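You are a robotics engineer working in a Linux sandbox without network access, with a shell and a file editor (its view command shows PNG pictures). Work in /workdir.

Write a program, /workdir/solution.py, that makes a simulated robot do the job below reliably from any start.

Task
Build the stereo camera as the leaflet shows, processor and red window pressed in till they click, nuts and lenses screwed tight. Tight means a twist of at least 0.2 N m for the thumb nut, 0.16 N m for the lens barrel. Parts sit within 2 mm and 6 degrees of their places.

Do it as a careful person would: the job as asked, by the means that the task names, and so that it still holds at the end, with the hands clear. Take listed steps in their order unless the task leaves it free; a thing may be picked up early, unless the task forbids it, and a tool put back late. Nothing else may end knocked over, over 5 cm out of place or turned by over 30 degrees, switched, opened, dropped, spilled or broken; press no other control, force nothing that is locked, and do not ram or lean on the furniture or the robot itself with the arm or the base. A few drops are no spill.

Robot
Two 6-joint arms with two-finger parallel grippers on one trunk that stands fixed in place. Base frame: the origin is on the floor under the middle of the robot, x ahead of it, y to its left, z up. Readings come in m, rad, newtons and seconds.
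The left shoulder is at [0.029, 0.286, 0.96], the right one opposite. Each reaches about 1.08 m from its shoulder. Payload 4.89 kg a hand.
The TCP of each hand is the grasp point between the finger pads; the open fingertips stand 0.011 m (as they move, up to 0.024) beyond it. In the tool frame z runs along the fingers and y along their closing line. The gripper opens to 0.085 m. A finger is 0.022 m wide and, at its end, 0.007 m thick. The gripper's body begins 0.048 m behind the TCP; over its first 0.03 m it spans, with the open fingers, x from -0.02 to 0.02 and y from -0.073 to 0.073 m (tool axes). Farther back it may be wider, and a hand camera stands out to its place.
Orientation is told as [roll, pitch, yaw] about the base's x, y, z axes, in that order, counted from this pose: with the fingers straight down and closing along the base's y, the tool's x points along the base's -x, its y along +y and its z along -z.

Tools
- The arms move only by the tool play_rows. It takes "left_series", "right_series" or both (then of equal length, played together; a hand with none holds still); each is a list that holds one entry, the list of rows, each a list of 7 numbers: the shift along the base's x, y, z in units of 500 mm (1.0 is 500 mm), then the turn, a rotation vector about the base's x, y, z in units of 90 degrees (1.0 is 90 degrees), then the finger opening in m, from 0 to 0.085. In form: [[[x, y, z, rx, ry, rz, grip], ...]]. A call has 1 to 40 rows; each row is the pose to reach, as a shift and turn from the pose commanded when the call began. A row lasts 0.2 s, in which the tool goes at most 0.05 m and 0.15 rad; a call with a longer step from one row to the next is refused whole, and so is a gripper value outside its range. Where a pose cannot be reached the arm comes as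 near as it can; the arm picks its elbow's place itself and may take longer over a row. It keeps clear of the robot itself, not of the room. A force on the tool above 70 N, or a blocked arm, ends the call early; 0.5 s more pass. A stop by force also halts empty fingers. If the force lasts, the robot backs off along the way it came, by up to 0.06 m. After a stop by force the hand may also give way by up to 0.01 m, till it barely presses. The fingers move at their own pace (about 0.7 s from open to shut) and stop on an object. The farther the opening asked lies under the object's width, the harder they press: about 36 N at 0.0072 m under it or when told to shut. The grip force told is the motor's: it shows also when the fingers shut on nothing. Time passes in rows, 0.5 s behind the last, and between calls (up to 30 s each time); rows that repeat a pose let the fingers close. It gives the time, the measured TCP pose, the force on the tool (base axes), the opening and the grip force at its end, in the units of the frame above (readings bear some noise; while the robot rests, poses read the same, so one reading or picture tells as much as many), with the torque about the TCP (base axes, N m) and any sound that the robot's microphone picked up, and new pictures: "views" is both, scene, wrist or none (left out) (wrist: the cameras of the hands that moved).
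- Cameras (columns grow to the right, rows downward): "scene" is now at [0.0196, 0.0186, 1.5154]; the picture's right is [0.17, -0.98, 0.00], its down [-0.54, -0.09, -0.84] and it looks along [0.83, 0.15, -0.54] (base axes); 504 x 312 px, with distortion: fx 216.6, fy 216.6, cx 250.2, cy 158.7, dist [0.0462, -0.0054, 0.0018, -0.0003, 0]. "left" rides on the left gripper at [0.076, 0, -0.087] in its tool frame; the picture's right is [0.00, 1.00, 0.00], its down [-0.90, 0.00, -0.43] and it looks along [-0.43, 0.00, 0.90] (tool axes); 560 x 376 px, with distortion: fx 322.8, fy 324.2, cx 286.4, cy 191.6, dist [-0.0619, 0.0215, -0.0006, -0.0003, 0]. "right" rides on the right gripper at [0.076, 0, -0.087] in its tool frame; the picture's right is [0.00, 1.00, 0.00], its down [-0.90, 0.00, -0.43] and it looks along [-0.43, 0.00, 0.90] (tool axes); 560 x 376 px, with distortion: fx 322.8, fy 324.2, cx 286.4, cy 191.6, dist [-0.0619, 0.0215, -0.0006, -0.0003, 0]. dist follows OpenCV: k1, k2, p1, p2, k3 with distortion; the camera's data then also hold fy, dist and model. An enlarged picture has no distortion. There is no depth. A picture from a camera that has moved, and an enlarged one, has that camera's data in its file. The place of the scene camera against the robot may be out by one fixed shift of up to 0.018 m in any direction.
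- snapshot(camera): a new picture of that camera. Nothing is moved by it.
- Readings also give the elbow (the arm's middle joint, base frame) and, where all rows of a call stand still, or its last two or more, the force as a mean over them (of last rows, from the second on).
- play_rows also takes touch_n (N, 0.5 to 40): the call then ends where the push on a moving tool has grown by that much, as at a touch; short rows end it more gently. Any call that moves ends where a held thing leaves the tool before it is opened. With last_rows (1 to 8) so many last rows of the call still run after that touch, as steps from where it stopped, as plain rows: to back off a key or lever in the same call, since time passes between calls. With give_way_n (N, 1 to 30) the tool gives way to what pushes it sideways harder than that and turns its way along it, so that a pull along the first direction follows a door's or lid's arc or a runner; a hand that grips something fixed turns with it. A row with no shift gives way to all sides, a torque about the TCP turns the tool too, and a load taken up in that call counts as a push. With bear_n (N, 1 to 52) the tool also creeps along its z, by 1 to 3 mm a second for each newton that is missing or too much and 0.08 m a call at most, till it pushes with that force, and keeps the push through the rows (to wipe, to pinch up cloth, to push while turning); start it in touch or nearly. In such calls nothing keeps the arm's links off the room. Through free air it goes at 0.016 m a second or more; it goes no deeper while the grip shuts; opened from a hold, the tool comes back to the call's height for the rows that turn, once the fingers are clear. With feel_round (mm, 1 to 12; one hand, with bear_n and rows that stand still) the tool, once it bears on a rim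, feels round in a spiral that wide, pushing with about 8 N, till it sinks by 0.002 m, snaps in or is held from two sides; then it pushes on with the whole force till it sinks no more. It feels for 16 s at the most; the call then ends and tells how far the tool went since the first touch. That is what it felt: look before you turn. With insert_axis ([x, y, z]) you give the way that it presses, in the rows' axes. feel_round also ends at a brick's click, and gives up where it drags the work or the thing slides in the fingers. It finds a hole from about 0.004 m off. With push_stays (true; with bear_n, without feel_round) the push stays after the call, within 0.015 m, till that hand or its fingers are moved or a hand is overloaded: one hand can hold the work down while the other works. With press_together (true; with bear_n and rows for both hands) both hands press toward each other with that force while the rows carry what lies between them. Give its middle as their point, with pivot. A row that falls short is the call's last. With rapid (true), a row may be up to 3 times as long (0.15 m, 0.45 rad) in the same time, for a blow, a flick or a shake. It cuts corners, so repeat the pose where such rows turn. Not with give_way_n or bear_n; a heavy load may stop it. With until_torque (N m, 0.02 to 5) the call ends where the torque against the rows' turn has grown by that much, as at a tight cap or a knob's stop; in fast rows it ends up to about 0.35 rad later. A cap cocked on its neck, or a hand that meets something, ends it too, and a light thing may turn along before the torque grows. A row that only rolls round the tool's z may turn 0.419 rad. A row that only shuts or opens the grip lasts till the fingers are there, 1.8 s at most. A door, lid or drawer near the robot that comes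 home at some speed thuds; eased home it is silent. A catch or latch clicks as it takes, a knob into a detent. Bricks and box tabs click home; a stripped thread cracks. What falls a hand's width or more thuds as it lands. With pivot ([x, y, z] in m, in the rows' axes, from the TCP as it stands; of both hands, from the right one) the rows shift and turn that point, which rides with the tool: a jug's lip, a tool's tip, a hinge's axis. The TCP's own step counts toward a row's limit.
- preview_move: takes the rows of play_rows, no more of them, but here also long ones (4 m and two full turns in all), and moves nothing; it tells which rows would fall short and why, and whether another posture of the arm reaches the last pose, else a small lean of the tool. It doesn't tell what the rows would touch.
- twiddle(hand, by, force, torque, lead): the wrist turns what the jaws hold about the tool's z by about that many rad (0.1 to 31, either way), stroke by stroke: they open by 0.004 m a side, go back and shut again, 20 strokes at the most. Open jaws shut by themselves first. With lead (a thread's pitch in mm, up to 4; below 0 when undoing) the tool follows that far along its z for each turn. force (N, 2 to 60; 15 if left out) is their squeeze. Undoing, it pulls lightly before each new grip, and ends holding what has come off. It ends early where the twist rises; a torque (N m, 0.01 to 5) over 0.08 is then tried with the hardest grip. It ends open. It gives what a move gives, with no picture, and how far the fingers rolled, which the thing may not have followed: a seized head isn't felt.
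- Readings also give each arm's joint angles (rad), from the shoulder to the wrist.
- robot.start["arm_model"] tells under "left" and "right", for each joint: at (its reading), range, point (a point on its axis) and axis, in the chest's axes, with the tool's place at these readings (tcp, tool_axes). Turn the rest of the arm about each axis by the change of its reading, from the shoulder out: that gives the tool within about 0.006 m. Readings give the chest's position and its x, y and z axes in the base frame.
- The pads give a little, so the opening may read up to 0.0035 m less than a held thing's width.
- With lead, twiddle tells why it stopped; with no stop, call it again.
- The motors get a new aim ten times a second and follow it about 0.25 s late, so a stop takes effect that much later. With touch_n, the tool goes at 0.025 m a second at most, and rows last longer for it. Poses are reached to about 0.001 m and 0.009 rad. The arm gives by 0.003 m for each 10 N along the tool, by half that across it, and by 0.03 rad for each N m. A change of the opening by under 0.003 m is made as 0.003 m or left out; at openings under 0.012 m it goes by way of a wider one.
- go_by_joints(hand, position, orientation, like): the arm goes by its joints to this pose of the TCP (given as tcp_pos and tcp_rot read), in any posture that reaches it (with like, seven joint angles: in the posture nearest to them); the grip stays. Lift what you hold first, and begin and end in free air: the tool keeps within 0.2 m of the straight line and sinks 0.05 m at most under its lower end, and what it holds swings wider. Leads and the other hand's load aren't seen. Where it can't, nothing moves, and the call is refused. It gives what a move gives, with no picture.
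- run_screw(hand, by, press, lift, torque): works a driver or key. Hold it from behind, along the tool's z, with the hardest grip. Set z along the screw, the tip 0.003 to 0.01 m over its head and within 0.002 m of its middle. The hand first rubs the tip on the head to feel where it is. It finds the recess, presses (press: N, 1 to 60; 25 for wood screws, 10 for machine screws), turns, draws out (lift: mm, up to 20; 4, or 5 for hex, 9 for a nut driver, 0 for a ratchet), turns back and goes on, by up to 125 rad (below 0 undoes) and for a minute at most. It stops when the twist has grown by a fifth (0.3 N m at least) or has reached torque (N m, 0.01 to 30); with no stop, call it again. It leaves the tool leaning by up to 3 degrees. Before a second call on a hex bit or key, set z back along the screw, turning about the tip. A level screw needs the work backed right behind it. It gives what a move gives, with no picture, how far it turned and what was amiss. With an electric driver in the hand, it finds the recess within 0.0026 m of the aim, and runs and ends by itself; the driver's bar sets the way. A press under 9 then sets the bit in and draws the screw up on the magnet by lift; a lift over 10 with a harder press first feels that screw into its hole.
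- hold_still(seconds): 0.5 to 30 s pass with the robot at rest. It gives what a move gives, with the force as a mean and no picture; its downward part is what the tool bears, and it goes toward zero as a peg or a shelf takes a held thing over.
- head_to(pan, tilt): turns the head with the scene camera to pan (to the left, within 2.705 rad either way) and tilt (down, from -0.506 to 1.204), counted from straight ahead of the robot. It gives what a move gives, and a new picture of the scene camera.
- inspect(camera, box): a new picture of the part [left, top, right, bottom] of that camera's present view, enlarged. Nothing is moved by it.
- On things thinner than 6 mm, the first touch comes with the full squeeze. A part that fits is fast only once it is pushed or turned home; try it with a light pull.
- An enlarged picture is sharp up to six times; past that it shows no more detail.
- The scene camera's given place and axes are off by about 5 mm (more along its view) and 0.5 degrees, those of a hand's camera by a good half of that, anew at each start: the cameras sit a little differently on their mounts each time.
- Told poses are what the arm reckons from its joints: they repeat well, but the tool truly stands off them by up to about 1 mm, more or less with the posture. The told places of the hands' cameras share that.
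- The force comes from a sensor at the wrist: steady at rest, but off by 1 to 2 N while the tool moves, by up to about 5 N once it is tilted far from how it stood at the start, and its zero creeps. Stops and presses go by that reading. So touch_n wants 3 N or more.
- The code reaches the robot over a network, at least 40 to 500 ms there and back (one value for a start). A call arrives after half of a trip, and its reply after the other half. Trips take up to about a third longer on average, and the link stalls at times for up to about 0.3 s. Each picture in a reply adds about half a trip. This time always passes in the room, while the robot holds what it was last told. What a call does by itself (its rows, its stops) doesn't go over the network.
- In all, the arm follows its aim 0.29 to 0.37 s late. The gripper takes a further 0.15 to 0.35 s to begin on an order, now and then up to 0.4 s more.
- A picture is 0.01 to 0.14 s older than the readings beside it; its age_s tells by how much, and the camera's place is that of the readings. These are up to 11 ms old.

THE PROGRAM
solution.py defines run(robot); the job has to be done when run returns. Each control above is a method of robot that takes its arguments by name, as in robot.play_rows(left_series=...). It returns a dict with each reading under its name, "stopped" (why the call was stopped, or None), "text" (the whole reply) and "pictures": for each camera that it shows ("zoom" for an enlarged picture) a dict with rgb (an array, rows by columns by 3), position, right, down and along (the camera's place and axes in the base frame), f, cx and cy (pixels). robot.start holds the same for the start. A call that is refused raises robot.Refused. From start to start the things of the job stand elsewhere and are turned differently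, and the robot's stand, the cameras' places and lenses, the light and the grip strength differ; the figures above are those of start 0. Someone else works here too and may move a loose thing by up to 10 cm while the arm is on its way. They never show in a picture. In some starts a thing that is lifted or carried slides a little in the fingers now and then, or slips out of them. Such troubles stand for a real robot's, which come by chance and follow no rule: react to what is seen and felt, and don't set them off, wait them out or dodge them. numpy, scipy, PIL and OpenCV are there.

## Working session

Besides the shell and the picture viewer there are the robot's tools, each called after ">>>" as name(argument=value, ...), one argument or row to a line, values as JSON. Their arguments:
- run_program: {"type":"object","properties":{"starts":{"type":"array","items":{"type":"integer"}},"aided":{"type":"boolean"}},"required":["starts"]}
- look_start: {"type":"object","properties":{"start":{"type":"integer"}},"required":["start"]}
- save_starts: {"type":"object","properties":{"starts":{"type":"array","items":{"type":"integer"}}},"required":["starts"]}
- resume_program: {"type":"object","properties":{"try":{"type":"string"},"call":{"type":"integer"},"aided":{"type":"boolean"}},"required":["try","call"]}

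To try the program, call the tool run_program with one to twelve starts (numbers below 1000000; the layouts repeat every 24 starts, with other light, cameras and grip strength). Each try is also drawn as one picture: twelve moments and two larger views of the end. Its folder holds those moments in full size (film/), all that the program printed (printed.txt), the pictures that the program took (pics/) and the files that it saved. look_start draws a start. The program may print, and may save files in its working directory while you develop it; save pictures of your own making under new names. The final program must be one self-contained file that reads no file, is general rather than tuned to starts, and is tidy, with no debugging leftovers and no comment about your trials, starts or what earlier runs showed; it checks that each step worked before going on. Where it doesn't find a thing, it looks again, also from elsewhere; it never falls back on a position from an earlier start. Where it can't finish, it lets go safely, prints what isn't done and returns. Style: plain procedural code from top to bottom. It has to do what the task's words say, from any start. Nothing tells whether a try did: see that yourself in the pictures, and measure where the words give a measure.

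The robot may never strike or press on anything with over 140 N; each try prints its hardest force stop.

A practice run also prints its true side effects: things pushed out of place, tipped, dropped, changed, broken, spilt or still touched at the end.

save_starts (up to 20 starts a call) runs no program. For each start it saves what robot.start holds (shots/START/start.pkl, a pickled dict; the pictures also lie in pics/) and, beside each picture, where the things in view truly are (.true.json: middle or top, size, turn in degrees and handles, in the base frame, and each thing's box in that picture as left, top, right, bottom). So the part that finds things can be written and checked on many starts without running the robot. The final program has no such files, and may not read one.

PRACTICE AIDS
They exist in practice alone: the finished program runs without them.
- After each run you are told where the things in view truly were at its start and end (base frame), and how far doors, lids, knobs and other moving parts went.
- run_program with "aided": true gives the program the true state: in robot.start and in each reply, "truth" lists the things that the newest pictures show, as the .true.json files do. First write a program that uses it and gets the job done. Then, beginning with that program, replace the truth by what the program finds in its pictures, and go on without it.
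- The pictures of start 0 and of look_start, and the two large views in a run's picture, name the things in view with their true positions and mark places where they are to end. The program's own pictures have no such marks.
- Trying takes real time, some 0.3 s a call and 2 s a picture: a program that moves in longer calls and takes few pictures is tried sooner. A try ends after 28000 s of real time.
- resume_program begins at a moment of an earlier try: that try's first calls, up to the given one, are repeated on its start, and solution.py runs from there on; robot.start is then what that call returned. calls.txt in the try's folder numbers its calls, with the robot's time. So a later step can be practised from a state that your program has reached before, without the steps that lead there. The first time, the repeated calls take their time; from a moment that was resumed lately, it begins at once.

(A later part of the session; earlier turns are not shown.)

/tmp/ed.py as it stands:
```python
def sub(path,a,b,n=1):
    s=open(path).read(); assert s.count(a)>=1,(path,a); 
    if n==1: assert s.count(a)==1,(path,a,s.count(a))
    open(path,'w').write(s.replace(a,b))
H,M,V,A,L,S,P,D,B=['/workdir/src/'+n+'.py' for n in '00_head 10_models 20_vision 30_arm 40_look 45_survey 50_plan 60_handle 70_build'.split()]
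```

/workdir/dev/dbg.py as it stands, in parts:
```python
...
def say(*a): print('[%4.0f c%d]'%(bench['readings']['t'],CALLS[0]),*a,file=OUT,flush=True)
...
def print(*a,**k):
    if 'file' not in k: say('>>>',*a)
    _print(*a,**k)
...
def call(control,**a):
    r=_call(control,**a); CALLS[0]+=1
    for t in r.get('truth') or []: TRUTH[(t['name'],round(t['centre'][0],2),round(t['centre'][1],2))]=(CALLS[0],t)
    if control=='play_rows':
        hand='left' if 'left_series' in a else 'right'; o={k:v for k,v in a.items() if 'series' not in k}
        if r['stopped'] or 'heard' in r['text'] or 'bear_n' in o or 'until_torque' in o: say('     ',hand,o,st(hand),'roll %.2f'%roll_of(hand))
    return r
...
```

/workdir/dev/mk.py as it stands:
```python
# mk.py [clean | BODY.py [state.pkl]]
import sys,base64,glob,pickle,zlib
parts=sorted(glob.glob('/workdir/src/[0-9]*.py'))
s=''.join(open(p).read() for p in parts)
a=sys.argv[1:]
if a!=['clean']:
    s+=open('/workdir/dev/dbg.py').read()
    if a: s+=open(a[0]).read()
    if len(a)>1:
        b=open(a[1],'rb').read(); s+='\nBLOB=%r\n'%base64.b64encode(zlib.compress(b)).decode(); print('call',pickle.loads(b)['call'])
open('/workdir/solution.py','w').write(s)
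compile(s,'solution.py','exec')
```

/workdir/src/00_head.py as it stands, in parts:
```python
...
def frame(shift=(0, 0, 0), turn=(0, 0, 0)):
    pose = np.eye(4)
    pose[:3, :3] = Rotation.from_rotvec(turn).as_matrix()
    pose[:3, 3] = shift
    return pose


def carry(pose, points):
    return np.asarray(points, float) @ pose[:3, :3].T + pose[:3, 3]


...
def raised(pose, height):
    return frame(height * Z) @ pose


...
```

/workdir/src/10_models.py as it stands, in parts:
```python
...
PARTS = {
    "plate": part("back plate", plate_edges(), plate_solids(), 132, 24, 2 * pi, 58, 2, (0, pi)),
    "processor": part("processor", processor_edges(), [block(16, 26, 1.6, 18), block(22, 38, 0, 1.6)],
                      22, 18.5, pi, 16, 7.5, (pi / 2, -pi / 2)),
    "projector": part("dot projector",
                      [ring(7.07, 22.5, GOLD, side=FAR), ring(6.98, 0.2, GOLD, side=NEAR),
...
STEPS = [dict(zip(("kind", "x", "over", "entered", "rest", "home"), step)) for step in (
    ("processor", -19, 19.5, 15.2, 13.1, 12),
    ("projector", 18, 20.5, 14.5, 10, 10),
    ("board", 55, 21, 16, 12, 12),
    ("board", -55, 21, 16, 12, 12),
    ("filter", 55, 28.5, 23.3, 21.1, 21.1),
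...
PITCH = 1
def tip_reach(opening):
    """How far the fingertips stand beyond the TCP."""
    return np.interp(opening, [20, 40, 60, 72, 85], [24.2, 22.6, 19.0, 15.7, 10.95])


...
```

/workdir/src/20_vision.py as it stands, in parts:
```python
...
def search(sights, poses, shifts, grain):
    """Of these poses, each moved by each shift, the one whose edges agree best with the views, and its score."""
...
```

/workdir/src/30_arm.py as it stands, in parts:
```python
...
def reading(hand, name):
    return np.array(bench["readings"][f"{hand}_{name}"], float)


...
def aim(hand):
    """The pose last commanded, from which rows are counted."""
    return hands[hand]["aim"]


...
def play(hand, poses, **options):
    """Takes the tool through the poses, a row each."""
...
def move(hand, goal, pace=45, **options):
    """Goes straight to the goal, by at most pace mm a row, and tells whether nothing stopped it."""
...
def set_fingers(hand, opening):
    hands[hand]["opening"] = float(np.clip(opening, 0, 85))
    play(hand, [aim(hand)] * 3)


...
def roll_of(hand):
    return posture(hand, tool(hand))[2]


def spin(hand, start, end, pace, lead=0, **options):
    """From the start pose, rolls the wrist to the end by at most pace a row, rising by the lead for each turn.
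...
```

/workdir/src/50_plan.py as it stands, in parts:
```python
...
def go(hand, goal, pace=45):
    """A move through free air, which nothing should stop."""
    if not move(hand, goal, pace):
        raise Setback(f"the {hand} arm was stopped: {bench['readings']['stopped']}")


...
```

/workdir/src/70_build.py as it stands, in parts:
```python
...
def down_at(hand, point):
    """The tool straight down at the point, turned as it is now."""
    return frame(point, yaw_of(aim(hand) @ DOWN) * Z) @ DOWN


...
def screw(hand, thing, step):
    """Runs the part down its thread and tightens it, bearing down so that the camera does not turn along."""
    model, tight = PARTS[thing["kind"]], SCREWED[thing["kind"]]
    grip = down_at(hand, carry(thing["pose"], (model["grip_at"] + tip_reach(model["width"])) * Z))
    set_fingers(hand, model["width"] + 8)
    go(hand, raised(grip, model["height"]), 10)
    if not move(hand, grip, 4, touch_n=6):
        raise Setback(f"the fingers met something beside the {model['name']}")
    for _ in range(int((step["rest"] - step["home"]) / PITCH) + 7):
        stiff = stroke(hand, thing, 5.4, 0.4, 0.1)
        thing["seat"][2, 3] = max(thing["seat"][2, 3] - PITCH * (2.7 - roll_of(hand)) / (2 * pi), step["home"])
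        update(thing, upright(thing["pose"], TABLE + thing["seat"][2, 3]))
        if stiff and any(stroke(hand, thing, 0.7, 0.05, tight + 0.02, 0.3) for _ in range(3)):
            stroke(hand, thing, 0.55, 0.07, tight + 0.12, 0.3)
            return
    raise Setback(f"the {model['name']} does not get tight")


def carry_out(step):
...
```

```bash
cd /workdir; ls runs/039_start35/state_0[78]* runs/039_start35/state_10*; grep -h -o "gap [0-9.]*/[0-9]*" runs/03[589]*/trace.txt | cut -d/ -f2 | sort -n | uniq -c | head -8; cat > dev/b_tq.py <<'E'
def rel(hand,thing):
    r=call('snapshot',camera=hand); T=r['truth']
    nm={'nut':'thumb nut','lens':'lens barrel'}[thing['kind']]
    n=min((t for t in T if t['name']==nm),key=lambda t:norm(np.array(t['centre'][:2])*1000-thing['pose'][:2,3]))
    p=[t for t in T if t['name'] in('back plate',)][0]
    return (n['yaw']-p['yaw'])%360,p['yaw'],n['centre'][2]
_stroke=stroke
def stroke(hand,thing,angle,pace,torque,push=0):
    r=_stroke(hand,thing,angle,pace,torque,push)
    if r or angle<5: print('stroke',angle,round(torque,2),r,rel(hand,thing))
    return r
_screw=screw
def screw(hand,thing,step):
    _screw(hand,thing,step)
    model=PARTS[thing['kind']]
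    point=carry(thing['pose'],(model['grip_at']+tip_reach(model['width'])+3)*Z)
    spin(hand,down_at(hand,point),-0.3,0.4); set_fingers(hand,0); print('gripped',reading(hand,'ft_torque'),rel(hand,thing))
    spin(hand,aim(hand),0.6,0.05,PITCH,bear_n=8); print('undone',reading(hand,'ft_torque'),rel(hand,thing))
    set_fingers(hand,model['width']+8); spin(hand,down_at(hand,point),0.6,0.4); set_fingers(hand,0)
    start=aim(hand)
    for k in range(1,17):
        play(hand,[aim(hand)@frame(turn=0.035*Z),aim(hand)@frame(turn=0.07*Z)],bear_n=8)
        print(k,'T %.3f'%reading(hand,'ft_torque')[2],'roll %.1f'%np.degrees(roll_of(hand)),rel(hand,thing))
    set_fingers(hand,model['width']+8)
def body(robot):
    carry_out(STEPS[7])
E
python3 dev/mk.py dev/b_tq.py runs/039_start35/state_07*
```

```text
runs/039_start35/state_07_c273.pkl
runs/039_start35/state_08_c347.pkl
runs/039_start35/state_10_c464.pkl
      2 2
      3 13
      6 14
      7 15
      1 16
      3 17
      5 18
      4 19
call 273
```

>>> resume_program(
  try="039_start35",
  call=273,
  aided=true,
)

```text
start 35: the program ran to its end; ended at 692 s after 114 calls; force stops 0; side effects: none; picture: runs/040_start35/film.png
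truly, at the start (base frame, m): back plate middle [0.817, 0.009, 0.752], turned 95.0 degrees; sensor board middle [0.648, 0.089, 0.747], turned 161.0 degrees; filter cell middle [0.632, 0.245, 0.747], turned 123.0 degrees; sensor board middle [0.807, -0.234, 0.747], turned 165.0 degrees; filter cell middle [0.639, -0.307, 0.747], turned 171.0 degrees; dot projector middle [0.637, -0.382, 0.752], turned -58.0 degrees; front cover middle [0.916, -0.102, 0.757], turned -89.0 degrees; processor module middle [0.718, 0.299, 0.749], turned -140.0 degrees; thumb nut middle [0.773, 0.249, 0.747], turned -78.0 degrees; thumb nut middle [0.743, -0.066, 0.747], turned 20.0 degrees; lens barrel middle [0.855, 0.218, 0.756], turned 178.0 degrees; lens barrel middle [0.788, -0.432, 0.756], turned 107.0 degrees
truly, at the end (base frame, m): back plate middle [0.817, 0.01, 0.752], turned 95.0 degrees; sensor board middle [0.813, 0.065, 0.759], turned 95.0 degrees; filter cell middle [0.813, 0.065, 0.768], turned 82.0 degrees; sensor board middle [0.822, -0.045, 0.759], turned 95.0 degrees; filter cell middle [0.822, -0.044, 0.768], turned -170.0 degrees; dot projector middle [0.816, 0.028, 0.762], turned 21.0 degrees; front cover middle [0.817, 0.009, 0.767], turned 95.0 degrees; thumb nut middle [0.808, 0.122, 0.762], turned -148.0 degrees; thumb nut middle [0.743, -0.066, 0.747], turned 20.0 degrees; projector window middle [1.013, -0.117, 0.748], turned -94.0 degrees; lens barrel middle [0.855, 0.218, 0.756], turned 178.0 degrees; lens barrel middle [0.788, -0.432, 0.756], turned 107.0 degrees; leaflet middle [1.147, -0.025, 0.873], turned -88.0 degrees
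stroke 5.4 0.1 True (131.0, 95.0, 0.762)
stroke 0.7 0.22 True (116.0, 95.0, 0.762)
stroke 0.55 0.32 False (112.0, 95.0, 0.762)
gripped [ 0.05 -0.03  0.05] (112.0, 95.0, 0.762)
undone [ 0.1   0.09 -0.18] (124.0, 95.0, 0.762)
1 T 0.090 roll 30.8 (122.0, 95.0, 0.762)
2 T 0.140 roll 26.7 (121.0, 95.0, 0.762)
3 T 0.090 roll 22.7 (120.0, 95.0, 0.762)
4 T 0.110 roll 18.7 (120.0, 95.0, 0.762)
5 T 0.230 roll 14.9 (119.0, 95.0, 0.762)
6 T 0.290 roll 11.1 (119.0, 95.0, 0.762)
7 T 0.390 roll 7.0 (118.0, 95.0, 0.762)
8 T 0.290 roll 2.9 (117.0, 95.0, 0.762)
9 T 0.240 roll -1.1 (117.0, 95.0, 0.762)
10 T 0.170 roll -5.1 (117.0, 95.0, 0.762)
11 T 0.160 roll -9.3 (117.0, 95.0, 0.762)
12 T 0.210 roll -13.3 (117.0, 95.0, 0.762)
13 T 0.340 roll -17.0 (117.0, 95.0, 0.762)
14 T 0.260 roll -21.1 (117.0, 95.0, 0.762)
15 T 0.230 roll -25.1 (117.0, 95.0, 0.762)
16 T 0.180 roll -29.4 (117.0, 95.0, 0.762)
```

```bash
cd /workdir; cat >> dev/dbg.py <<'E'
def rel(hand,thing):
    T=call('snapshot',camera=hand).get('truth') or []
    nm={'nut':'thumb nut','lens':'lens barrel'}[thing['kind']]
    n=[t for t in T if t['name']==nm and norm(np.array(t['centre'][:2])*1000-thing['pose'][:2,3])<20]
    p=[t for t in T if t['name'] in('back plate','front cover')]
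    return n and p and ((n[0]['yaw']-p[0]['yaw'])%360,p[0]['yaw'])
_stroke=stroke
def stroke(hand,thing,angle,pace,torque,push=0):
    r=_stroke(hand,thing,angle,pace,torque,push)
    if r or angle<5: say('STROKE',thing['kind'],round(torque,2),r,rel(hand,thing))
    return r
E
python3 - <<'E'
exec(open('/tmp/ed.py').read())
sub(B,'''    grip = down_at(hand, carry(thing["pose"], (model["grip_at"] + tip_reach(model["width"])) * Z))
    set_fingers(hand, model["width"] + 8)
    go(hand, raised(grip, model["height"]), 10)
    if not move(hand, grip, 4, touch_n=6):''','''    around = down_at(hand, carry(thing["pose"], (model["grip_at"] + tip_reach(model["width"])) * Z))
    set_fingers(hand, model["width"] + 8)
    go(hand, raised(around, model["height"]), 10)
    if not move(hand, around, 4, touch_n=6):''')
E
python3 dev/mk.py
```

```text
(no output)
```

>>> run_program(
  starts=[49,50,51,53,54,56,57,59],
  aided=true,
)

```text
start 49: the program ran to its end; ended at 1125 s after 600 calls; force stops 0; side effects: none; picture: runs/041_start49/film.png
truly, at the start (base frame, m): back plate middle [0.824, 0.114, 0.752], turned -92.0 degrees; sensor board middle [0.69, 0.43, 0.747], turned 9.0 degrees; filter cell middle [0.729, 0.194, 0.747], turned 159.0 degrees; sensor board middle [0.851, -0.348, 0.747], turned 51.0 degrees; filter cell middle [0.951, 0.18, 0.747], turned -95.0 degrees; dot projector middle [0.786, -0.075, 0.752], turned -148.0 degrees; front cover middle [0.987, -0.105, 0.757], turned 82.0 degrees; processor module middle [0.879, 0.302, 0.749], turned -22.0 degrees; thumb nut middle [0.738, -0.195, 0.747], turned -108.0 degrees; projector window middle [0.711, -0.121, 0.748], turned -135.0 degrees; lens barrel middle [0.837, 0.474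, 0.756], turned -33.0 degrees; lens barrel middle [0.706, 0.07, 0.756], turned 74.0 degrees
truly, at the end (base frame, m): back plate middle [0.824, 0.113, 0.752], turned -95.0 degrees; front cover middle [0.825, 0.113, 0.767], turned -95.0 degrees; thumb nut middle [0.834, 0.225, 0.762], turned -111.0 degrees; thumb nut middle [0.814, 0.0, 0.762], turned -87.0 degrees; projector window middle [0.823, 0.095, 0.786], turned 177.0 degrees; lens barrel middle [0.83, 0.167, 0.796], turned -45.0 degrees; lens barrel middle [0.82, 0.058, 0.796], turned 75.0 degrees
Setback: the sensor board is not where it was
The stereo camera is built.

start 50: the program ran to its end; ended at 1264 s after 662 calls; force stops 0; side effects: none; picture: runs/041_start50/film.png
truly, at the start (base frame, m): back plate middle [0.776, 0.258, 0.752], turned 79.0 degrees; sensor board middle [0.678, 0.325, 0.747], turned 118.0 degrees; filter cell middle [0.707, 0.445, 0.747], turned 59.0 degrees; sensor board middle [0.647, -0.24, 0.747], turned 7.0 degrees; filter cell middle [0.654, 0.175, 0.747], turned -49.0 degrees; dot projector middle [0.726, -0.173, 0.752], turned -31.0 degrees; front cover middle [0.911, 0.097, 0.757], turned 88.0 degrees; processor module middle [0.857, 0.429, 0.749], turned -100.0 degrees; thumb nut middle [0.911, 0.327, 0.747], turned 56.0 degrees; thumb nut middle [0.762, -0.217, 0.747], turned 82.0 degrees; projector window middle [0.711, -0.001, 0.748], turned -56.0 degrees; lens barrel middle [0.92, 0.434, 0.756], turned -161.0 degrees; lens barrel middle [0.647, 0.048, 0.756], turned -138.0 degrees
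truly, at the end (base frame, m): back plate middle [0.778, 0.257, 0.752], turned 74.0 degrees; front cover middle [0.778, 0.257, 0.767], turned 74.0 degrees; thumb nut middle [0.809, 0.365, 0.762], turned 81.0 degrees; thumb nut middle [0.747, 0.148, 0.762], turned 19.0 degrees; projector window middle [0.783, 0.274, 0.786], turned 21.0 degrees; lens barrel middle [0.764, 0.204, 0.796], turned -169.0 degrees; lens barrel middle [0.793, 0.31, 0.796], turned -115.0 degrees
Setback: the front cover has slid in the fingers
Setback: the thumb nut slipped out of the fingers
Setback: the thumb nut slipped out of the fingers
The stereo camera is built.

start 51: the program ran to its end; ended at 1072 s after 592 calls; force stops 0; side effects: none; picture: runs/041_start51/film.png
truly, at the start (base frame, m): back plate middle [0.795, 0.145, 0.752], turned -90.0 degrees; sensor board middle [0.677, 0.44, 0.747], turned 17.0 degrees; filter cell middle [0.989, 0.306, 0.747], turned -62.0 degrees; sensor board middle [0.691, 0.167, 0.747], turned 3.0 degrees; filter cell middle [0.711, 0.027, 0.747], turned -72.0 degrees; dot projector middle [0.765, -0.109, 0.752], turned -92.0 degrees; front cover middle [0.949, 0.121, 0.757], turned 91.0 degrees; processor module middle [0.859, 0.23, 0.749], turned -12.0 degrees; thumb nut middle [0.763, 0.432, 0.747], turned -146.0 degrees; thumb nut middle [0.679, 0.088, 0.747], turned -37.0 degrees; projector window middle [0.877, -0.073, 0.748], turned -173.0 degrees; lens barrel middle [0.747, 0.506, 0.756], turned 140.0 degrees; lens barrel middle [0.771, -0.179, 0.756], turned 130.0 degrees
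truly, at the end (base frame, m): back plate middle [0.8, 0.146, 0.752], turned -99.0 degrees; front cover middle [0.801, 0.145, 0.767], turned -100.0 degrees; thumb nut middle [0.819, 0.257, 0.762], turned 172.0 degrees; thumb nut middle [0.782, 0.034, 0.762], turned -109.0 degrees; projector window middle [0.798, 0.127, 0.786], turned 131.0 degrees; lens barrel middle [0.791, 0.091, 0.796], turned 103.0 degrees; lens barrel middle [0.81, 0.199, 0.796], turned 158.0 degrees
The stereo camera is built.

start 53: the program ran to its end; ended at 1008 s after 551 calls; force stops 0; side effects: none; picture: runs/041_start53/film.png
truly, at the start (base frame, m): back plate middle [0.819, 0.032, 0.752], turned 104.0 degrees; sensor board middle [0.775, 0.216, 0.747], turned -73.0 degrees; filter cell middle [0.716, 0.177, 0.747], turned -149.0 degrees; sensor board middle [0.661, 0.078, 0.747], turned -149.0 degrees; filter cell middle [0.698, -0.11, 0.747], turned -167.0 degrees; dot projector middle [0.705, -0.238, 0.752], turned -163.0 degrees; front cover middle [0.951, 0.183, 0.757], turned -102.0 degrees; processor module middle [0.659, 0.164, 0.749], turned 31.0 degrees; thumb nut middle [0.647, 0.236, 0.747], turned -47.0 degrees; thumb nut middle [0.801, -0.259, 0.747], turned -161.0 degrees; projector window middle [0.653, -0.035, 0.748], turned 174.0 degrees; lens barrel middle [0.83, 0.372, 0.756], turned 98.0 degrees; lens barrel middle [0.837, -0.169, 0.756], turned -30.0 degrees
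truly, at the end (base frame, m): back plate middle [0.819, 0.031, 0.752], turned 103.0 degrees; filter cell middle [0.831, -0.022, 0.768], turned -170.0 degrees; front cover middle [0.819, 0.031, 0.767], turned 103.0 degrees; thumb nut middle [0.794, 0.142, 0.762], turned -115.0 degrees; thumb nut middle [0.844, -0.079, 0.762], turned -163.0 degrees; projector window middle [0.815, 0.049, 0.786], turned 142.0 degrees; lens barrel middle [0.807, 0.085, 0.796], turned 81.0 degrees; lens barrel middle [0.831, -0.022, 0.796], turned -28.0 degrees; wooden sleeve middle [0.815, 0.645, 0.808], turned -90.0 degrees
The stereo camera is built.

start 54: the program ran to its end; ended at 1052 s after 551 calls; force stops 0; side effects: none; picture: runs/041_start54/film.png
truly, at the start (base frame, m): back plate middle [0.783, 0.018, 0.752], turned -88.0 degrees; sensor board middle [0.651, 0.042, 0.747], turned 81.0 degrees; filter cell middle [0.679, -0.034, 0.747], turned 136.0 degrees; sensor board middle [0.905, -0.154, 0.747], turned -175.0 degrees; filter cell middle [0.64, -0.336, 0.747], turned -24.0 degrees; dot projector middle [0.902, -0.246, 0.752], turned 157.0 degrees; front cover middle [0.924, 0.094, 0.757], turned 102.0 degrees; processor module middle [0.661, 0.202, 0.749], turned 20.0 degrees; thumb nut middle [0.783, 0.342, 0.747], turned 54.0 degrees; thumb nut middle [0.683, -0.246, 0.747], turned 68.0 degrees; projector window middle [0.651, -0.156, 0.748], turned 137.0 degrees; lens barrel middle [0.916, 0.268, 0.756], turned -84.0 degrees; lens barrel middle [0.748, -0.191, 0.756], turned -23.0 degrees
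truly, at the end (base frame, m): back plate middle [0.783, 0.018, 0.752], turned -91.0 degrees; front cover middle [0.783, 0.018, 0.767], turned -91.0 degrees; thumb nut middle [0.784, 0.131, 0.762], turned 36.0 degrees; thumb nut middle [0.782, -0.095, 0.762], turned 46.0 degrees; projector window middle [0.783, 0.0, 0.786], turned -162.0 degrees; lens barrel middle [0.784, 0.073, 0.796], turned -97.0 degrees; lens barrel middle [0.783, -0.037, 0.796], turned -18.0 degrees
The stereo camera is built.

start 56: the program ran to its end; ended at 1096 s after 570 calls; force stops 0; side effects: none; picture: runs/041_start56/film.png
truly, at the start (base frame, m): back plate middle [0.792, 0.059, 0.752], turned 88.0 degrees; sensor board middle [0.796, 0.304, 0.747], turned 91.0 degrees; filter cell middle [0.782, 0.248, 0.747], turned -80.0 degrees; sensor board middle [0.712, 0.049, 0.747], turned -76.0 degrees; filter cell middle [0.932, -0.123, 0.747], turned 160.0 degrees; dot projector middle [0.761, -0.114, 0.752], turned -24.0 degrees; front cover middle [0.965, 0.091, 0.757], turned -69.0 degrees; processor module middle [0.897, 0.279, 0.749], turned 116.0 degrees; thumb nut middle [0.86, 0.164, 0.747], turned 69.0 degrees; thumb nut middle [0.873, -0.124, 0.747], turned -145.0 degrees; projector window middle [0.817, -0.293, 0.748], turned 47.0 degrees; lens barrel middle [0.77, 0.415, 0.756], turned 31.0 degrees; lens barrel middle [0.714, -0.063, 0.756], turned 150.0 degrees
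truly, at the end (base frame, m): back plate middle [0.789, 0.059, 0.752], turned 85.0 degrees; filter cell middle [0.784, 0.004, 0.768], turned 166.0 degrees; front cover middle [0.79, 0.058, 0.767], turned 85.0 degrees; thumb nut middle [0.799, 0.171, 0.762], turned 51.0 degrees; thumb nut middle [0.779, -0.054, 0.762], turned -120.0 degrees; projector window middle [0.792, 0.076, 0.786], turned 117.0 degrees; lens barrel middle [0.795, 0.113, 0.796], turned -3.0 degrees; lens barrel middle [0.785, 0.004, 0.796], turned 168.0 degrees
Setback: the filter cell is not where it was
The stereo camera is built.

start 57: the program ran to its end; ended at 1041 s after 567 calls; force stops 0; side effects: none; picture: runs/041_start57/film.png
truly, at the start (base frame, m): back plate middle [0.741, 0.107, 0.752], turned 108.0 degrees; sensor board middle [0.658, 0.349, 0.747], turned 149.0 degrees; filter cell middle [0.707, -0.108, 0.747], turned 146.0 degrees; sensor board middle [0.716, -0.256, 0.747], turned 27.0 degrees; filter cell middle [0.762, -0.065, 0.747], turned 15.0 degrees; dot projector middle [0.687, -0.168, 0.752], turned -116.0 degrees; front cover middle [0.943, 0.31, 0.757], turned -71.0 degrees; processor module middle [0.799, 0.437, 0.749], turned 163.0 degrees; thumb nut middle [0.744, 0.393, 0.747], turned -108.0 degrees; thumb nut middle [0.634, 0.072, 0.747], turned 158.0 degrees; projector window middle [0.853, -0.178, 0.748], turned 58.0 degrees; lens barrel middle [0.727, 0.298, 0.756], turned 163.0 degrees; lens barrel middle [0.964, 0.127, 0.756], turned 47.0 degrees
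truly, at the end (base frame, m): back plate middle [0.744, 0.109, 0.752], turned 103.0 degrees; front cover middle [0.744, 0.108, 0.767], turned 103.0 degrees; thumb nut middle [0.77, -0.001, 0.762], turned -169.0 degrees; thumb nut middle [0.717, 0.219, 0.762], turned 105.0 degrees; projector window middle [0.74, 0.126, 0.786], turned 132.0 degrees; lens barrel middle [0.731, 0.162, 0.796], turned 153.0 degrees; lens barrel middle [0.756, 0.055, 0.796], turned 52.0 degrees
Setback: the sensor board slipped out of the fingers
The stereo camera is built.

start 59: the program ran to its end; ended at 1489 s after 750 calls; force stops 0; side effects: none; picture: runs/041_start59/film.png
truly, at the start (base frame, m): back plate middle [0.817, 0.009, 0.752], turned 95.0 degrees; sensor board middle [0.648, 0.089, 0.747], turned 161.0 degrees; filter cell middle [0.632, 0.245, 0.747], turned 123.0 degrees; sensor board middle [0.807, -0.234, 0.747], turned 165.0 degrees; filter cell middle [0.639, -0.307, 0.747], turned 171.0 degrees; dot projector middle [0.637, -0.382, 0.752], turned -58.0 degrees; front cover middle [0.916, -0.102, 0.757], turned -89.0 degrees; processor module middle [0.718, 0.299, 0.749], turned -140.0 degrees; thumb nut middle [0.773, 0.249, 0.747], turned -78.0 degrees; thumb nut middle [0.743, -0.066, 0.747], turned 20.0 degrees; projector window middle [1.013, -0.117, 0.748], turned -94.0 degrees; lens barrel middle [0.855, 0.218, 0.756], turned 178.0 degrees; lens barrel middle [0.788, -0.432, 0.756], turned 107.0 degrees
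truly, at the end (base frame, m): back plate middle [0.818, 0.008, 0.752], turned 95.0 degrees; filter cell middle [0.823, -0.047, 0.768], turned -168.0 degrees; front cover middle [0.818, 0.007, 0.767], turned 96.0 degrees; thumb nut middle [0.808, 0.12, 0.762], turned -159.0 degrees; thumb nut middle [0.829, -0.105, 0.762], turned -7.0 degrees; projector window middle [0.816, 0.025, 0.786], turned -27.0 degrees; lens barrel middle [0.813, 0.062, 0.796], turned -176.0 degrees; lens barrel middle [0.823, -0.047, 0.796], turned 147.0 degrees; wooden sleeve middle [0.815, 0.645, 0.808], turned -90.0 degrees
Setback: the dot projector slipped out of the fingers
Setback: the sensor board slipped out of the fingers
Setback: the sensor board slipped out of the fingers
Setback: the front cover has slid in the fingers
Setback: the lens barrel slipped out of the fingers
Setback: the lens barrel has slid in the fingers
The stereo camera is built.
```

```bash
cd /workdir; python3 - <<'E'
import glob,re
for r in sorted(glob.glob('runs/041_*')):
    t=open(r+'/trace.txt').read()
    g=[int(x) for x in re.findall(r"until_torque': 0.1\}.*gap [0-9.]+/(\d+)",t)]
    out=[];first=None
    for k,tq,ok,a,p in re.findall(r'STROKE (\w+) ([\d.]+) (\w+) \(([-\d.]+), ([-\d.]+)\)',t):
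        a=float(a);p=float(p)
        if tq=='0.1': first=a;p0=p;out.append('| '+k)
        else: out.append('%d%s%s'%(round((first-a+90)%180-90),'T' if ok=='True' else '-','(p%+d)'%(p-p0) if abs(p-p0)>1 else ''))
    print(r[-7:],'grip',min(g),max(g),' '.join(out))
E
```

```text
start49 grip 36 38 | nut 6T 15T | nut 8T 15T | lens 1T 11T | lens 6T 13T
start50 grip 30 31 | nut 2T 11- | nut 15T 17- | lens 11T 17T | lens 6T 13T
start51 grip 32 33 | nut 8T 12- | nut 9- 10T 10- | lens 10T 21T | lens 4T 11T
start53 grip 28 29 | nut 14T 17- | nut 9T 12- | lens 8T 22T | lens 2T 7T
start54 grip 34 36 | nut 15T 19T | nut 7T 13T | lens 2T 9T | lens 3T 15T
start56 grip 22 23 | nut 5T 7- | nut 10- 10T 11- | lens 6T 19T | lens 2T 10T
start57 grip 25 26 | nut 14T 18- | nut 10T 14- | lens 1T 9T | lens 5T 14T
start59 grip 31 32 | nut 13T 23- | nut 12T 18T | lens 1T 7T | lens 4T 12T
```

```bash
cd /workdir; cat > dev/tight.py <<'E'
import glob,re,sys,ast,numpy as np
for r in sorted(sum((glob.glob('runs/%s_*'%a) for a in sys.argv[1:]),[])):
    L=open(r+'/trace.txt').read().splitlines(); out=[]; cur=None; flags=''; land=None; g=0; zs=[]
    for i,l in enumerate(L):
        m=re.search(r"confirm \('(nut|lens)', ([\d.]+)\)",l)
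        if m: cur=m.groups()
        m=re.search(r"until_torque': (0\.\d+).*bear_n.* p \[.* ([\d.]+) *\] F.*gap [\d.]+/(\d+) (row)?",l)
        if m: flags+='T' if m[4] else '-'; g=m[3]; zs.append(round(float(m[2])))
        m=re.search(r"see \d+ (nut|lens) .* at \[ *([-\d.]+) +([-\d.]+)",l)
        if m: at=np.array([float(m[2]),float(m[3])])
        if cur and '   truth' in l:
            T=ast.literal_eval(l.split('truth ')[1]); nm={'nut':'thumb nut','lens':'lens barr'}[cur[0]]
            n=[t for t in T if t[0]==nm and np.hypot(*(at-t[1:3]))<8]; p=[t for t in T if t[0]=='back plat']
            if n and p:
                rel=n[0][4]-p[0][4]
                if cur[1] in('21.3','42.5'): land=rel; flags=''; zs=[]
                elif land is not None: out.append('%s %4d %-3s %s'%(cur[0],(land-rel+180)%360-180,flags,zs if cur[0]=='nut' else ''))
            cur=None
    print(r[5:],'g',g,' | '.join(out))
E
python3 dev/tight.py 035 038 039 041
```

```text
035_start0 g 36 nut   20 T-  [785, 784] | nut   18 T-  [786, 783] | lens   -5 TT   | lens   -6 TT  
035_start10 g 36 nut   23 TT  [786, 784] | nut   19 TT  [786, 786] | lens   -7 TT   | lens   -6 TT  
035_start4 g 44 nut   20 TT  [786, 785] | nut   18 TT  [786, 784] | lens   -7 TT   | lens   -4 TT  
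035_start7 g 32 nut   20 T-  [784, 783] | nut   17 T-  [786, 782] | lens   -6 TT   | lens   -4 TT  
038_start24 g 37 nut   21 T-  [785, 783] | nut   17 T-  [786, 783] | lens   -5 TT   | lens   -6 TT  
038_start25 g 26 nut   19 T-  [785, 783] | nut   16 T-  [785, 783] | lens   -6 TT   | lens   -7 TT  
038_start26 g 23 nut   15 T-  [785, 783] | nut   13 T-  [785, 783] | lens   -7 TT   | lens   -8 TT  
038_start27 g 27 nut   16 T-  [785, 783] | nut   16 T-  [784, 783] | lens   -7 TT   | lens   -9 TT  
038_start29 g 29 nut   19 T-  [785, 784] | nut   14 -T- [782, 781, 782] | lens   -4 TT   | lens    0 TTTT  | lens   -8 TT  
038_start30 g 39 nut   23 T-  [784, 783] | nut   18 T-  [786, 783] | lens   -6 TT   | lens   -7 TT  
039_start28 g 30 nut   14 T-  [785, 782] | nut   13 T-  [784, 781] | lens   -5 TT   | lens   -6 TT  
039_start31 g 28 nut   20 T-  [786, 783] | nut   17 T-  [784, 783] | lens   -7 TT   | lens   -7 TT  
039_start32 g 34 nut   18 T-  [785, 782] | nut   17 T-  [786, 783] | lens   -6 TT   | lens   -7 TT  
039_start33 g 42 nut   24 TT  [786, 784] | nut   19 TT  [786, 784] | lens   -8 TT   | lens  -10 TT  
039_start34 g 24 nut   18 T-  [784, 784] | nut   16 T-  [786, 784] | lens   -7 TT   | lens   -6 TT  
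039_start35 g 25 nut   23 -T- [783, 779, 782] | nut   15 T-  [784, 783] | lens   -8 TT   | lens   -5 TT  
041_start49 g 37 nut   19 TT  [786, 785] | nut   17 TT  [786, 785] | lens   -5 TT   | lens   -8 TT  
041_start50 g 30 nut   20 T-  [784, 783] | nut   15 T-  [786, 783] | lens   -7 TT   | lens   -7 TT  
041_start51 g 33 nut   18 T-  [784, 782] | nut   17 -T- [782, 780, 782] | lens   -3 TT   | lens   -6 TT  
041_start53 g 29 nut   21 T-  [784, 783] | nut   14 T-  [783, 782] | lens    0 TT   | lens   -4 TT  
041_start54 g 35 nut   21 TT  [786, 785] | nut   18 TT  [786, 784] | lens   -6 TT   | lens   -2 TT  
041_start56 g 22 nut   13 T-  [785, 783] | nut   15 -T- [783, 781, 783] | lens   -1 TT   | lens   -7 TT  
041_start57 g 26 nut   20 T-  [784, 783] | nut   15 T-  [785, 783] | lens   -6 TT   | lens   -7 TT  
041_start59 g 31 nut   26 T-  [786, 784] | nut   18 TT  [785, 784] | lens   -7 TT   | lens   -6 TT  
```

```bash
cd /workdir && ls && ls runs | tail -5 && wc -l src/*.py && cat src/70_build.py
```

```text
dev
mos.py
pics
runs
shots
solution.py
src
src_old1
src_old2
src_old3
start0
trace.txt
041_start53
041_start54
041_start56
041_start57
041_start59
  123 src/00_head.py
  210 src/10_models.py
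   92 src/20_vision.py
  127 src/30_arm.py
  151 src/40_look.py
  203 src/45_survey.py
  306 src/50_plan.py
  137 src/60_handle.py
  260 src/70_build.py
 1609 total
# ---------------------------------------------------------------- Building in

NUDGES = ((0, 0, 0), (0.7, 0, 0), (-0.7, 0, 0), (0, 0.7, 0), (0, -0.7, 0))


def base_of(step):
    """The part that this step's part goes into."""
    if step["kind"] == "filter":
        return built("board", step["x"])
    return built("cover" if step["kind"] in ("window", "lens") else "plate", 0)


def find_work(hand):
    """Looks from high up for where the camera lies now."""
    top = built("cover", 0) or built("plate", 0)
    for yaw in (0, 1.5, -1.5):
        rise_over(hand, *top["pose"][:2, 3] - 60 * frame(turn=yaw * Z)[:2, 0], 200, yaw)
        view = zoom(hand, top["pose"][:3, 3], 240)
        if locate(top, view) or locate(top, view, 120, 0.7):
            return


def sight_place(hand, step, end):
    """Holds the part just beside its place, so that the camera can measure what it goes into."""
    over = raised(end, step["over"] - step["rest"] + 15) @ inv(hands[hand]["in_hand"])
    if step["kind"] == "cover":
        inward = np.sign(end[:3, 1] @ (hands[hand]["shoulder"] - end[:3, 3])) * end[:3, 1]
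        aside, point, radius = frame(80 * inward) @ over @ frame(-45 * X), carry(over, 70 * X), 90
    else:
        aside, point, radius = over @ frame(-(PARTS[step["kind"]]["radius"] + 18) * X), end[:3, 3], 42
    travel(hand, raised(aside, max(0, clear_height(hand, [aside]) - aside[2, 3])))
    if not locate(base_of(step), zoom(hand, (*point[:2], end[2, 3]), radius)):
        raise Setback(f"the {name_of(base_of(step))} is not where it was")


def insert(step):
    """Brings the step's part, lowers it into its place by feel and lets go. Gives the hand, which stays there."""
    hand, end = fetch(step["kind"], bench["work"] @ frame((step["x"], 0, step["rest"])))
    thing, seat = hands[hand]["load"], inv(bench["work"]) @ end
    short = 1 if step["kind"] in PRESSED else 0
    sight_place(hand, step, end)
    check_hold(hand)
    for nudge in NUDGES:
        goal = upright(bench["work"] @ frame(nudge) @ seat, TABLE + step["rest"]) @ inv(hands[hand]["in_hand"])
        goal = upright(goal @ DOWN, goal[2, 3]) @ DOWN
        over = raised(goal, step["over"] - step["rest"])
        go(hand, raised(over, max(aim(hand)[2, 3] - over[2, 3], 3)), 18)
        if move(hand, raised(over, 3), 4, touch_n=6):
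            move(hand, over, 4, touch_n=6)
        check_hold(hand)
        move(hand, raised(goal, short or -2), 1.2, touch_n=4)
        if height_of(thing) > step["rest"] + short + 1.4:
            bear(hand, 5)
        if height_of(thing) < step["entered"]:
            let_go(hand, RELEASE_ROOM)
            thing["seat"] = seat
            return hand
        go(hand, raised(aim(hand), over[2, 3] + 3 - aim(hand)[2, 3]), 4)
    raise Setback(f"the {name_of(thing)} does not go into its place")


def confirm(hand, step, height):
    """Lifts the hand and makes sure that the step's part sits in its place, at this height."""
    thing = built(step["kind"], step["x"])
    model = PARTS[thing["kind"]]
    hands[hand]["opening"] = max(hands[hand]["opening"], model["width"] + RELEASE_ROOM)
    go(hand, raised(aim(hand), model["height"] + 8), 10)
    set_fingers(hand, model["width"] + 30)
    if step["kind"] != "cover":
        locate(base_of(step), zoom(hand, thing["pose"][:3, 3], 75), 12)
    place = bench["work"] @ frame((step["x"], 0, height), yaw_of(thing["seat"]) * Z)
    pose, share = measure(thing, close_up(hand, thing, 12), place, 4, tilt=0.01)
    off = twist(inv(place) @ pose)
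    if share < 0.5 or norm(off[:3]) > 1.6 or norm(off[3:]) > 0.07:
        lose(thing)
        raise Setback(f"the {model['name']} does not sit right")
    thing.update(pose=pose, seat=inv(bench["work"]) @ place)


def come_over(thing):
    """Brings a hand over a part that is built in, measures it there and gives the hand."""
    model, options = PARTS[thing["kind"]], takes(thing, thing["pose"], RELEASE_ROOM)
    if not options:
        raise Setback(f"neither hand can get at the {model['name']}")
    _, hand, hold = options[0]
    hover(hand, thing, hold, model["width"] + FINGER_ROOM)
    if not locate(thing, close_up(hand, thing, 14)):
        lose(thing)
        raise Setback(f"the {model['name']} is no longer in its place")
    return hand


def down_at(hand, point):
    """The tool straight down at the point, turned as it is now."""
    return frame(point, yaw_of(aim(hand) @ DOWN) * Z) @ DOWN


def press(hand, thing):
    """Pushes the part home with the shut fingertips, harder each time, until it clicks."""
    top = down_at(hand, carry(thing["pose"], (PRESSED[thing["kind"]] + tip_reach(0)) * Z))
    set_fingers(hand, 0)
    go(hand, raised(top, 7), 10)
    move(hand, raised(top, -3), 1.2, touch_n=3)
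    for force in (20, 32, 45):
        bear(hand, force)
        if bench["clicked"]:
            break
    go(hand, raised(aim(hand), 10), 4)
    if not bench["clicked"]:
        raise Setback(f"the {name_of(thing)} has not clicked")


def stroke(hand, thing, angle, pace, torque, push=0):
    """Takes a new grip on the part and turns it clockwise by the angle, following its thread and bearing down
    with the push, as a share of the grip. Tells whether the twist rose to the torque before the end."""
    model = PARTS[thing["kind"]]
    point = carry(thing["pose"], (model["grip_at"] + tip_reach(model["width"]) + (3 if push else 0)) * Z)
    if spin(hand, down_at(hand, point), angle / 2, 0.4):
        raise Setback(f"the fingers met something beside the {model['name']}")
    set_fingers(hand, 0)
    if abs(gap_of(hand) - model["width"]) > 2.5:
        raise Setback(f"the fingers missed the {model['name']}")
    bearing = {"bear_n": push * float(reading(hand, "finger_force"))} if push else {}
    stopped = spin(hand, raised(aim(hand), -0.4), -angle / 2, pace, PITCH, until_torque=torque, **bearing)
    set_fingers(hand, model["width"] + 8)
    if stopped and "torque" not in stopped:
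        raise Setback(f"the {hand} arm was stopped: {stopped}")
    return bool(stopped)


def screw(hand, thing, step):
    """Runs the part down its thread and tightens it, bearing down so that the camera does not turn along."""
    model, tight = PARTS[thing["kind"]], SCREWED[thing["kind"]]
    around = down_at(hand, carry(thing["pose"], (model["grip_at"] + tip_reach(model["width"])) * Z))
    set_fingers(hand, model["width"] + 8)
    go(hand, raised(around, model["height"]), 10)
    if not move(hand, around, 4, touch_n=6):
        raise Setback(f"the fingers met something beside the {model['name']}")
    for _ in range(int((step["rest"] - step["home"]) / PITCH) + 7):
        stiff = stroke(hand, thing, 5.4, 0.4, 0.1)
        thing["seat"][2, 3] = max(thing["seat"][2, 3] - PITCH * (2.7 - roll_of(hand)) / (2 * pi), step["home"])
        update(thing, upright(thing["pose"], TABLE + thing["seat"][2, 3]))
        if stiff and any(stroke(hand, thing, 0.7, 0.05, tight + 0.02, 0.3) for _ in range(3)):
            stroke(hand, thing, 0.55, 0.07, tight + 0.12, 0.3)
            return
    raise Setback(f"the {model['name']} does not get tight")


def carry_out(step):
    thing = built(step["kind"], step["x"])
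    if thing is None:
        bench["clicked"] = False
        hand = insert(step)
        confirm(hand, step, step["rest"])
        thing = built(step["kind"], step["x"])
    else:
        hand = come_over(thing)
    if step["kind"] in PRESSED:
        press(hand, thing)
        confirm(hand, step, step["home"])
    if step["kind"] in SCREWED:
        screw(hand, thing, step)
        confirm(hand, step, step["home"])
        find_work(hand)


# ---------------------------------------------------------------- The job

def set_up(robot):
    bench.update(robot=robot, readings=robot.start, bare=np.zeros(CELLS.shape[:2], np.uint8), lost={}, clicked=False)
    for hand in SIDES:
        picture = robot.start["pictures"][hand]
        axes = Rotation.from_matrix(np.column_stack([picture["right"], picture["down"], picture["along"]]))
        shoulder = np.add(robot.start["chest position"], robot.start["arm_model"][hand]["point"][0])
        hands[hand] = {"aim": tool(hand), "load": None, "opening": 85, "out": True, "shoulder": 1000 * shoulder,
                       "mount": inv(tool(hand)) @ frame(1000 * np.array(picture["position"]), axes.as_rotvec()),
                       "f": picture["f"], "centre": np.array([picture["cx"], picture["cy"]]),
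                       "size": np.array(picture["rgb"].shape[1::-1])}


def look_over_table():
    for hand, side in SIDES.items():
        for y in (300, 200, 100):
            travel(hand, frame((680, side * y, TABLE + 210)) @ DOWN)
            if calibrate(hand):
                break
    survey()


def stretch_to_spare(pose):
    """How far the nearer arm stays short of its full stretch at the farthest place on a back plate that lies so."""
    return min(max(stretch_left(hand, carry(pose, step["x"] * X)) for hand in SIDES) for step in STEPS)


def lay_out_plate():
    """The camera is built where the back plate lies, unless that is too far off."""
    plate = find("plate")[0]
    if stretch_to_spare(plate["pose"]) < 25:
        relay(plate, plate["pose"][:3, 3], lambda spot: stretch_to_spare(spot) > 60)
        plate = find("plate")[0]
    if stretch_to_spare(plate["pose"]) < 5:
        raise Setback("the back plate cannot be brought within reach")
    plate["seat"] = np.eye(4)
    update(plate, plate["pose"])


def free_hands():
    """Puts what a hand holds down on the table, or opens it from around what is fast."""
    for hand in SIDES:
        load = hands[hand]["load"]
        if load:
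            spot = stopover(load, hand, inv(hands[hand]["in_hand"]), load["pose"][:3, 3])
            if spot is None:
                raise Setback(f"there is no room to put the {name_of(load)} down")
            set_down(hand, spot)
        elif hands[hand]["opening"] == 0:
            set_fingers(hand, gap_of(hand) + 8)


def take_stock():
    """After a setback: frees the hands, looks again at where it happened and at the work, and sets things right."""
    last = [tool(hand) for hand in SIDES if hands[hand]["out"]]
    free_hands()
    if "work" in bench:
        find_work(hand_for(bench["work"]))
    if last and not bench["lost"]:
        scan(hand_for(last[0]), last[0][0, 3] - 60, last[0][1, 3])
    recover()


def persist(action, *arguments):
    """Tries the action again after each setback, and tells whether it came off."""
    for attempt in range(8):
        try:
            if attempt:
                take_stock()
            action(*arguments)
            return True
        except Setback as setback:
            print("Setback:", setback)
    return False


def withdraw():
    free_hands()
    for hand in SIDES:
        park(hand)


def run(robot):
    set_up(robot)
    undone = list(STEPS)
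    if persist(look_over_table) and persist(lay_out_plate):
        while undone and persist(carry_out, undone[0]):
            undone.pop(0)
    persist(withdraw)
    if undone:
        print("Not done:", ", ".join(PARTS[step["kind"]]["name"] for step in undone))
    else:
        print("The stereo camera is built.")
```

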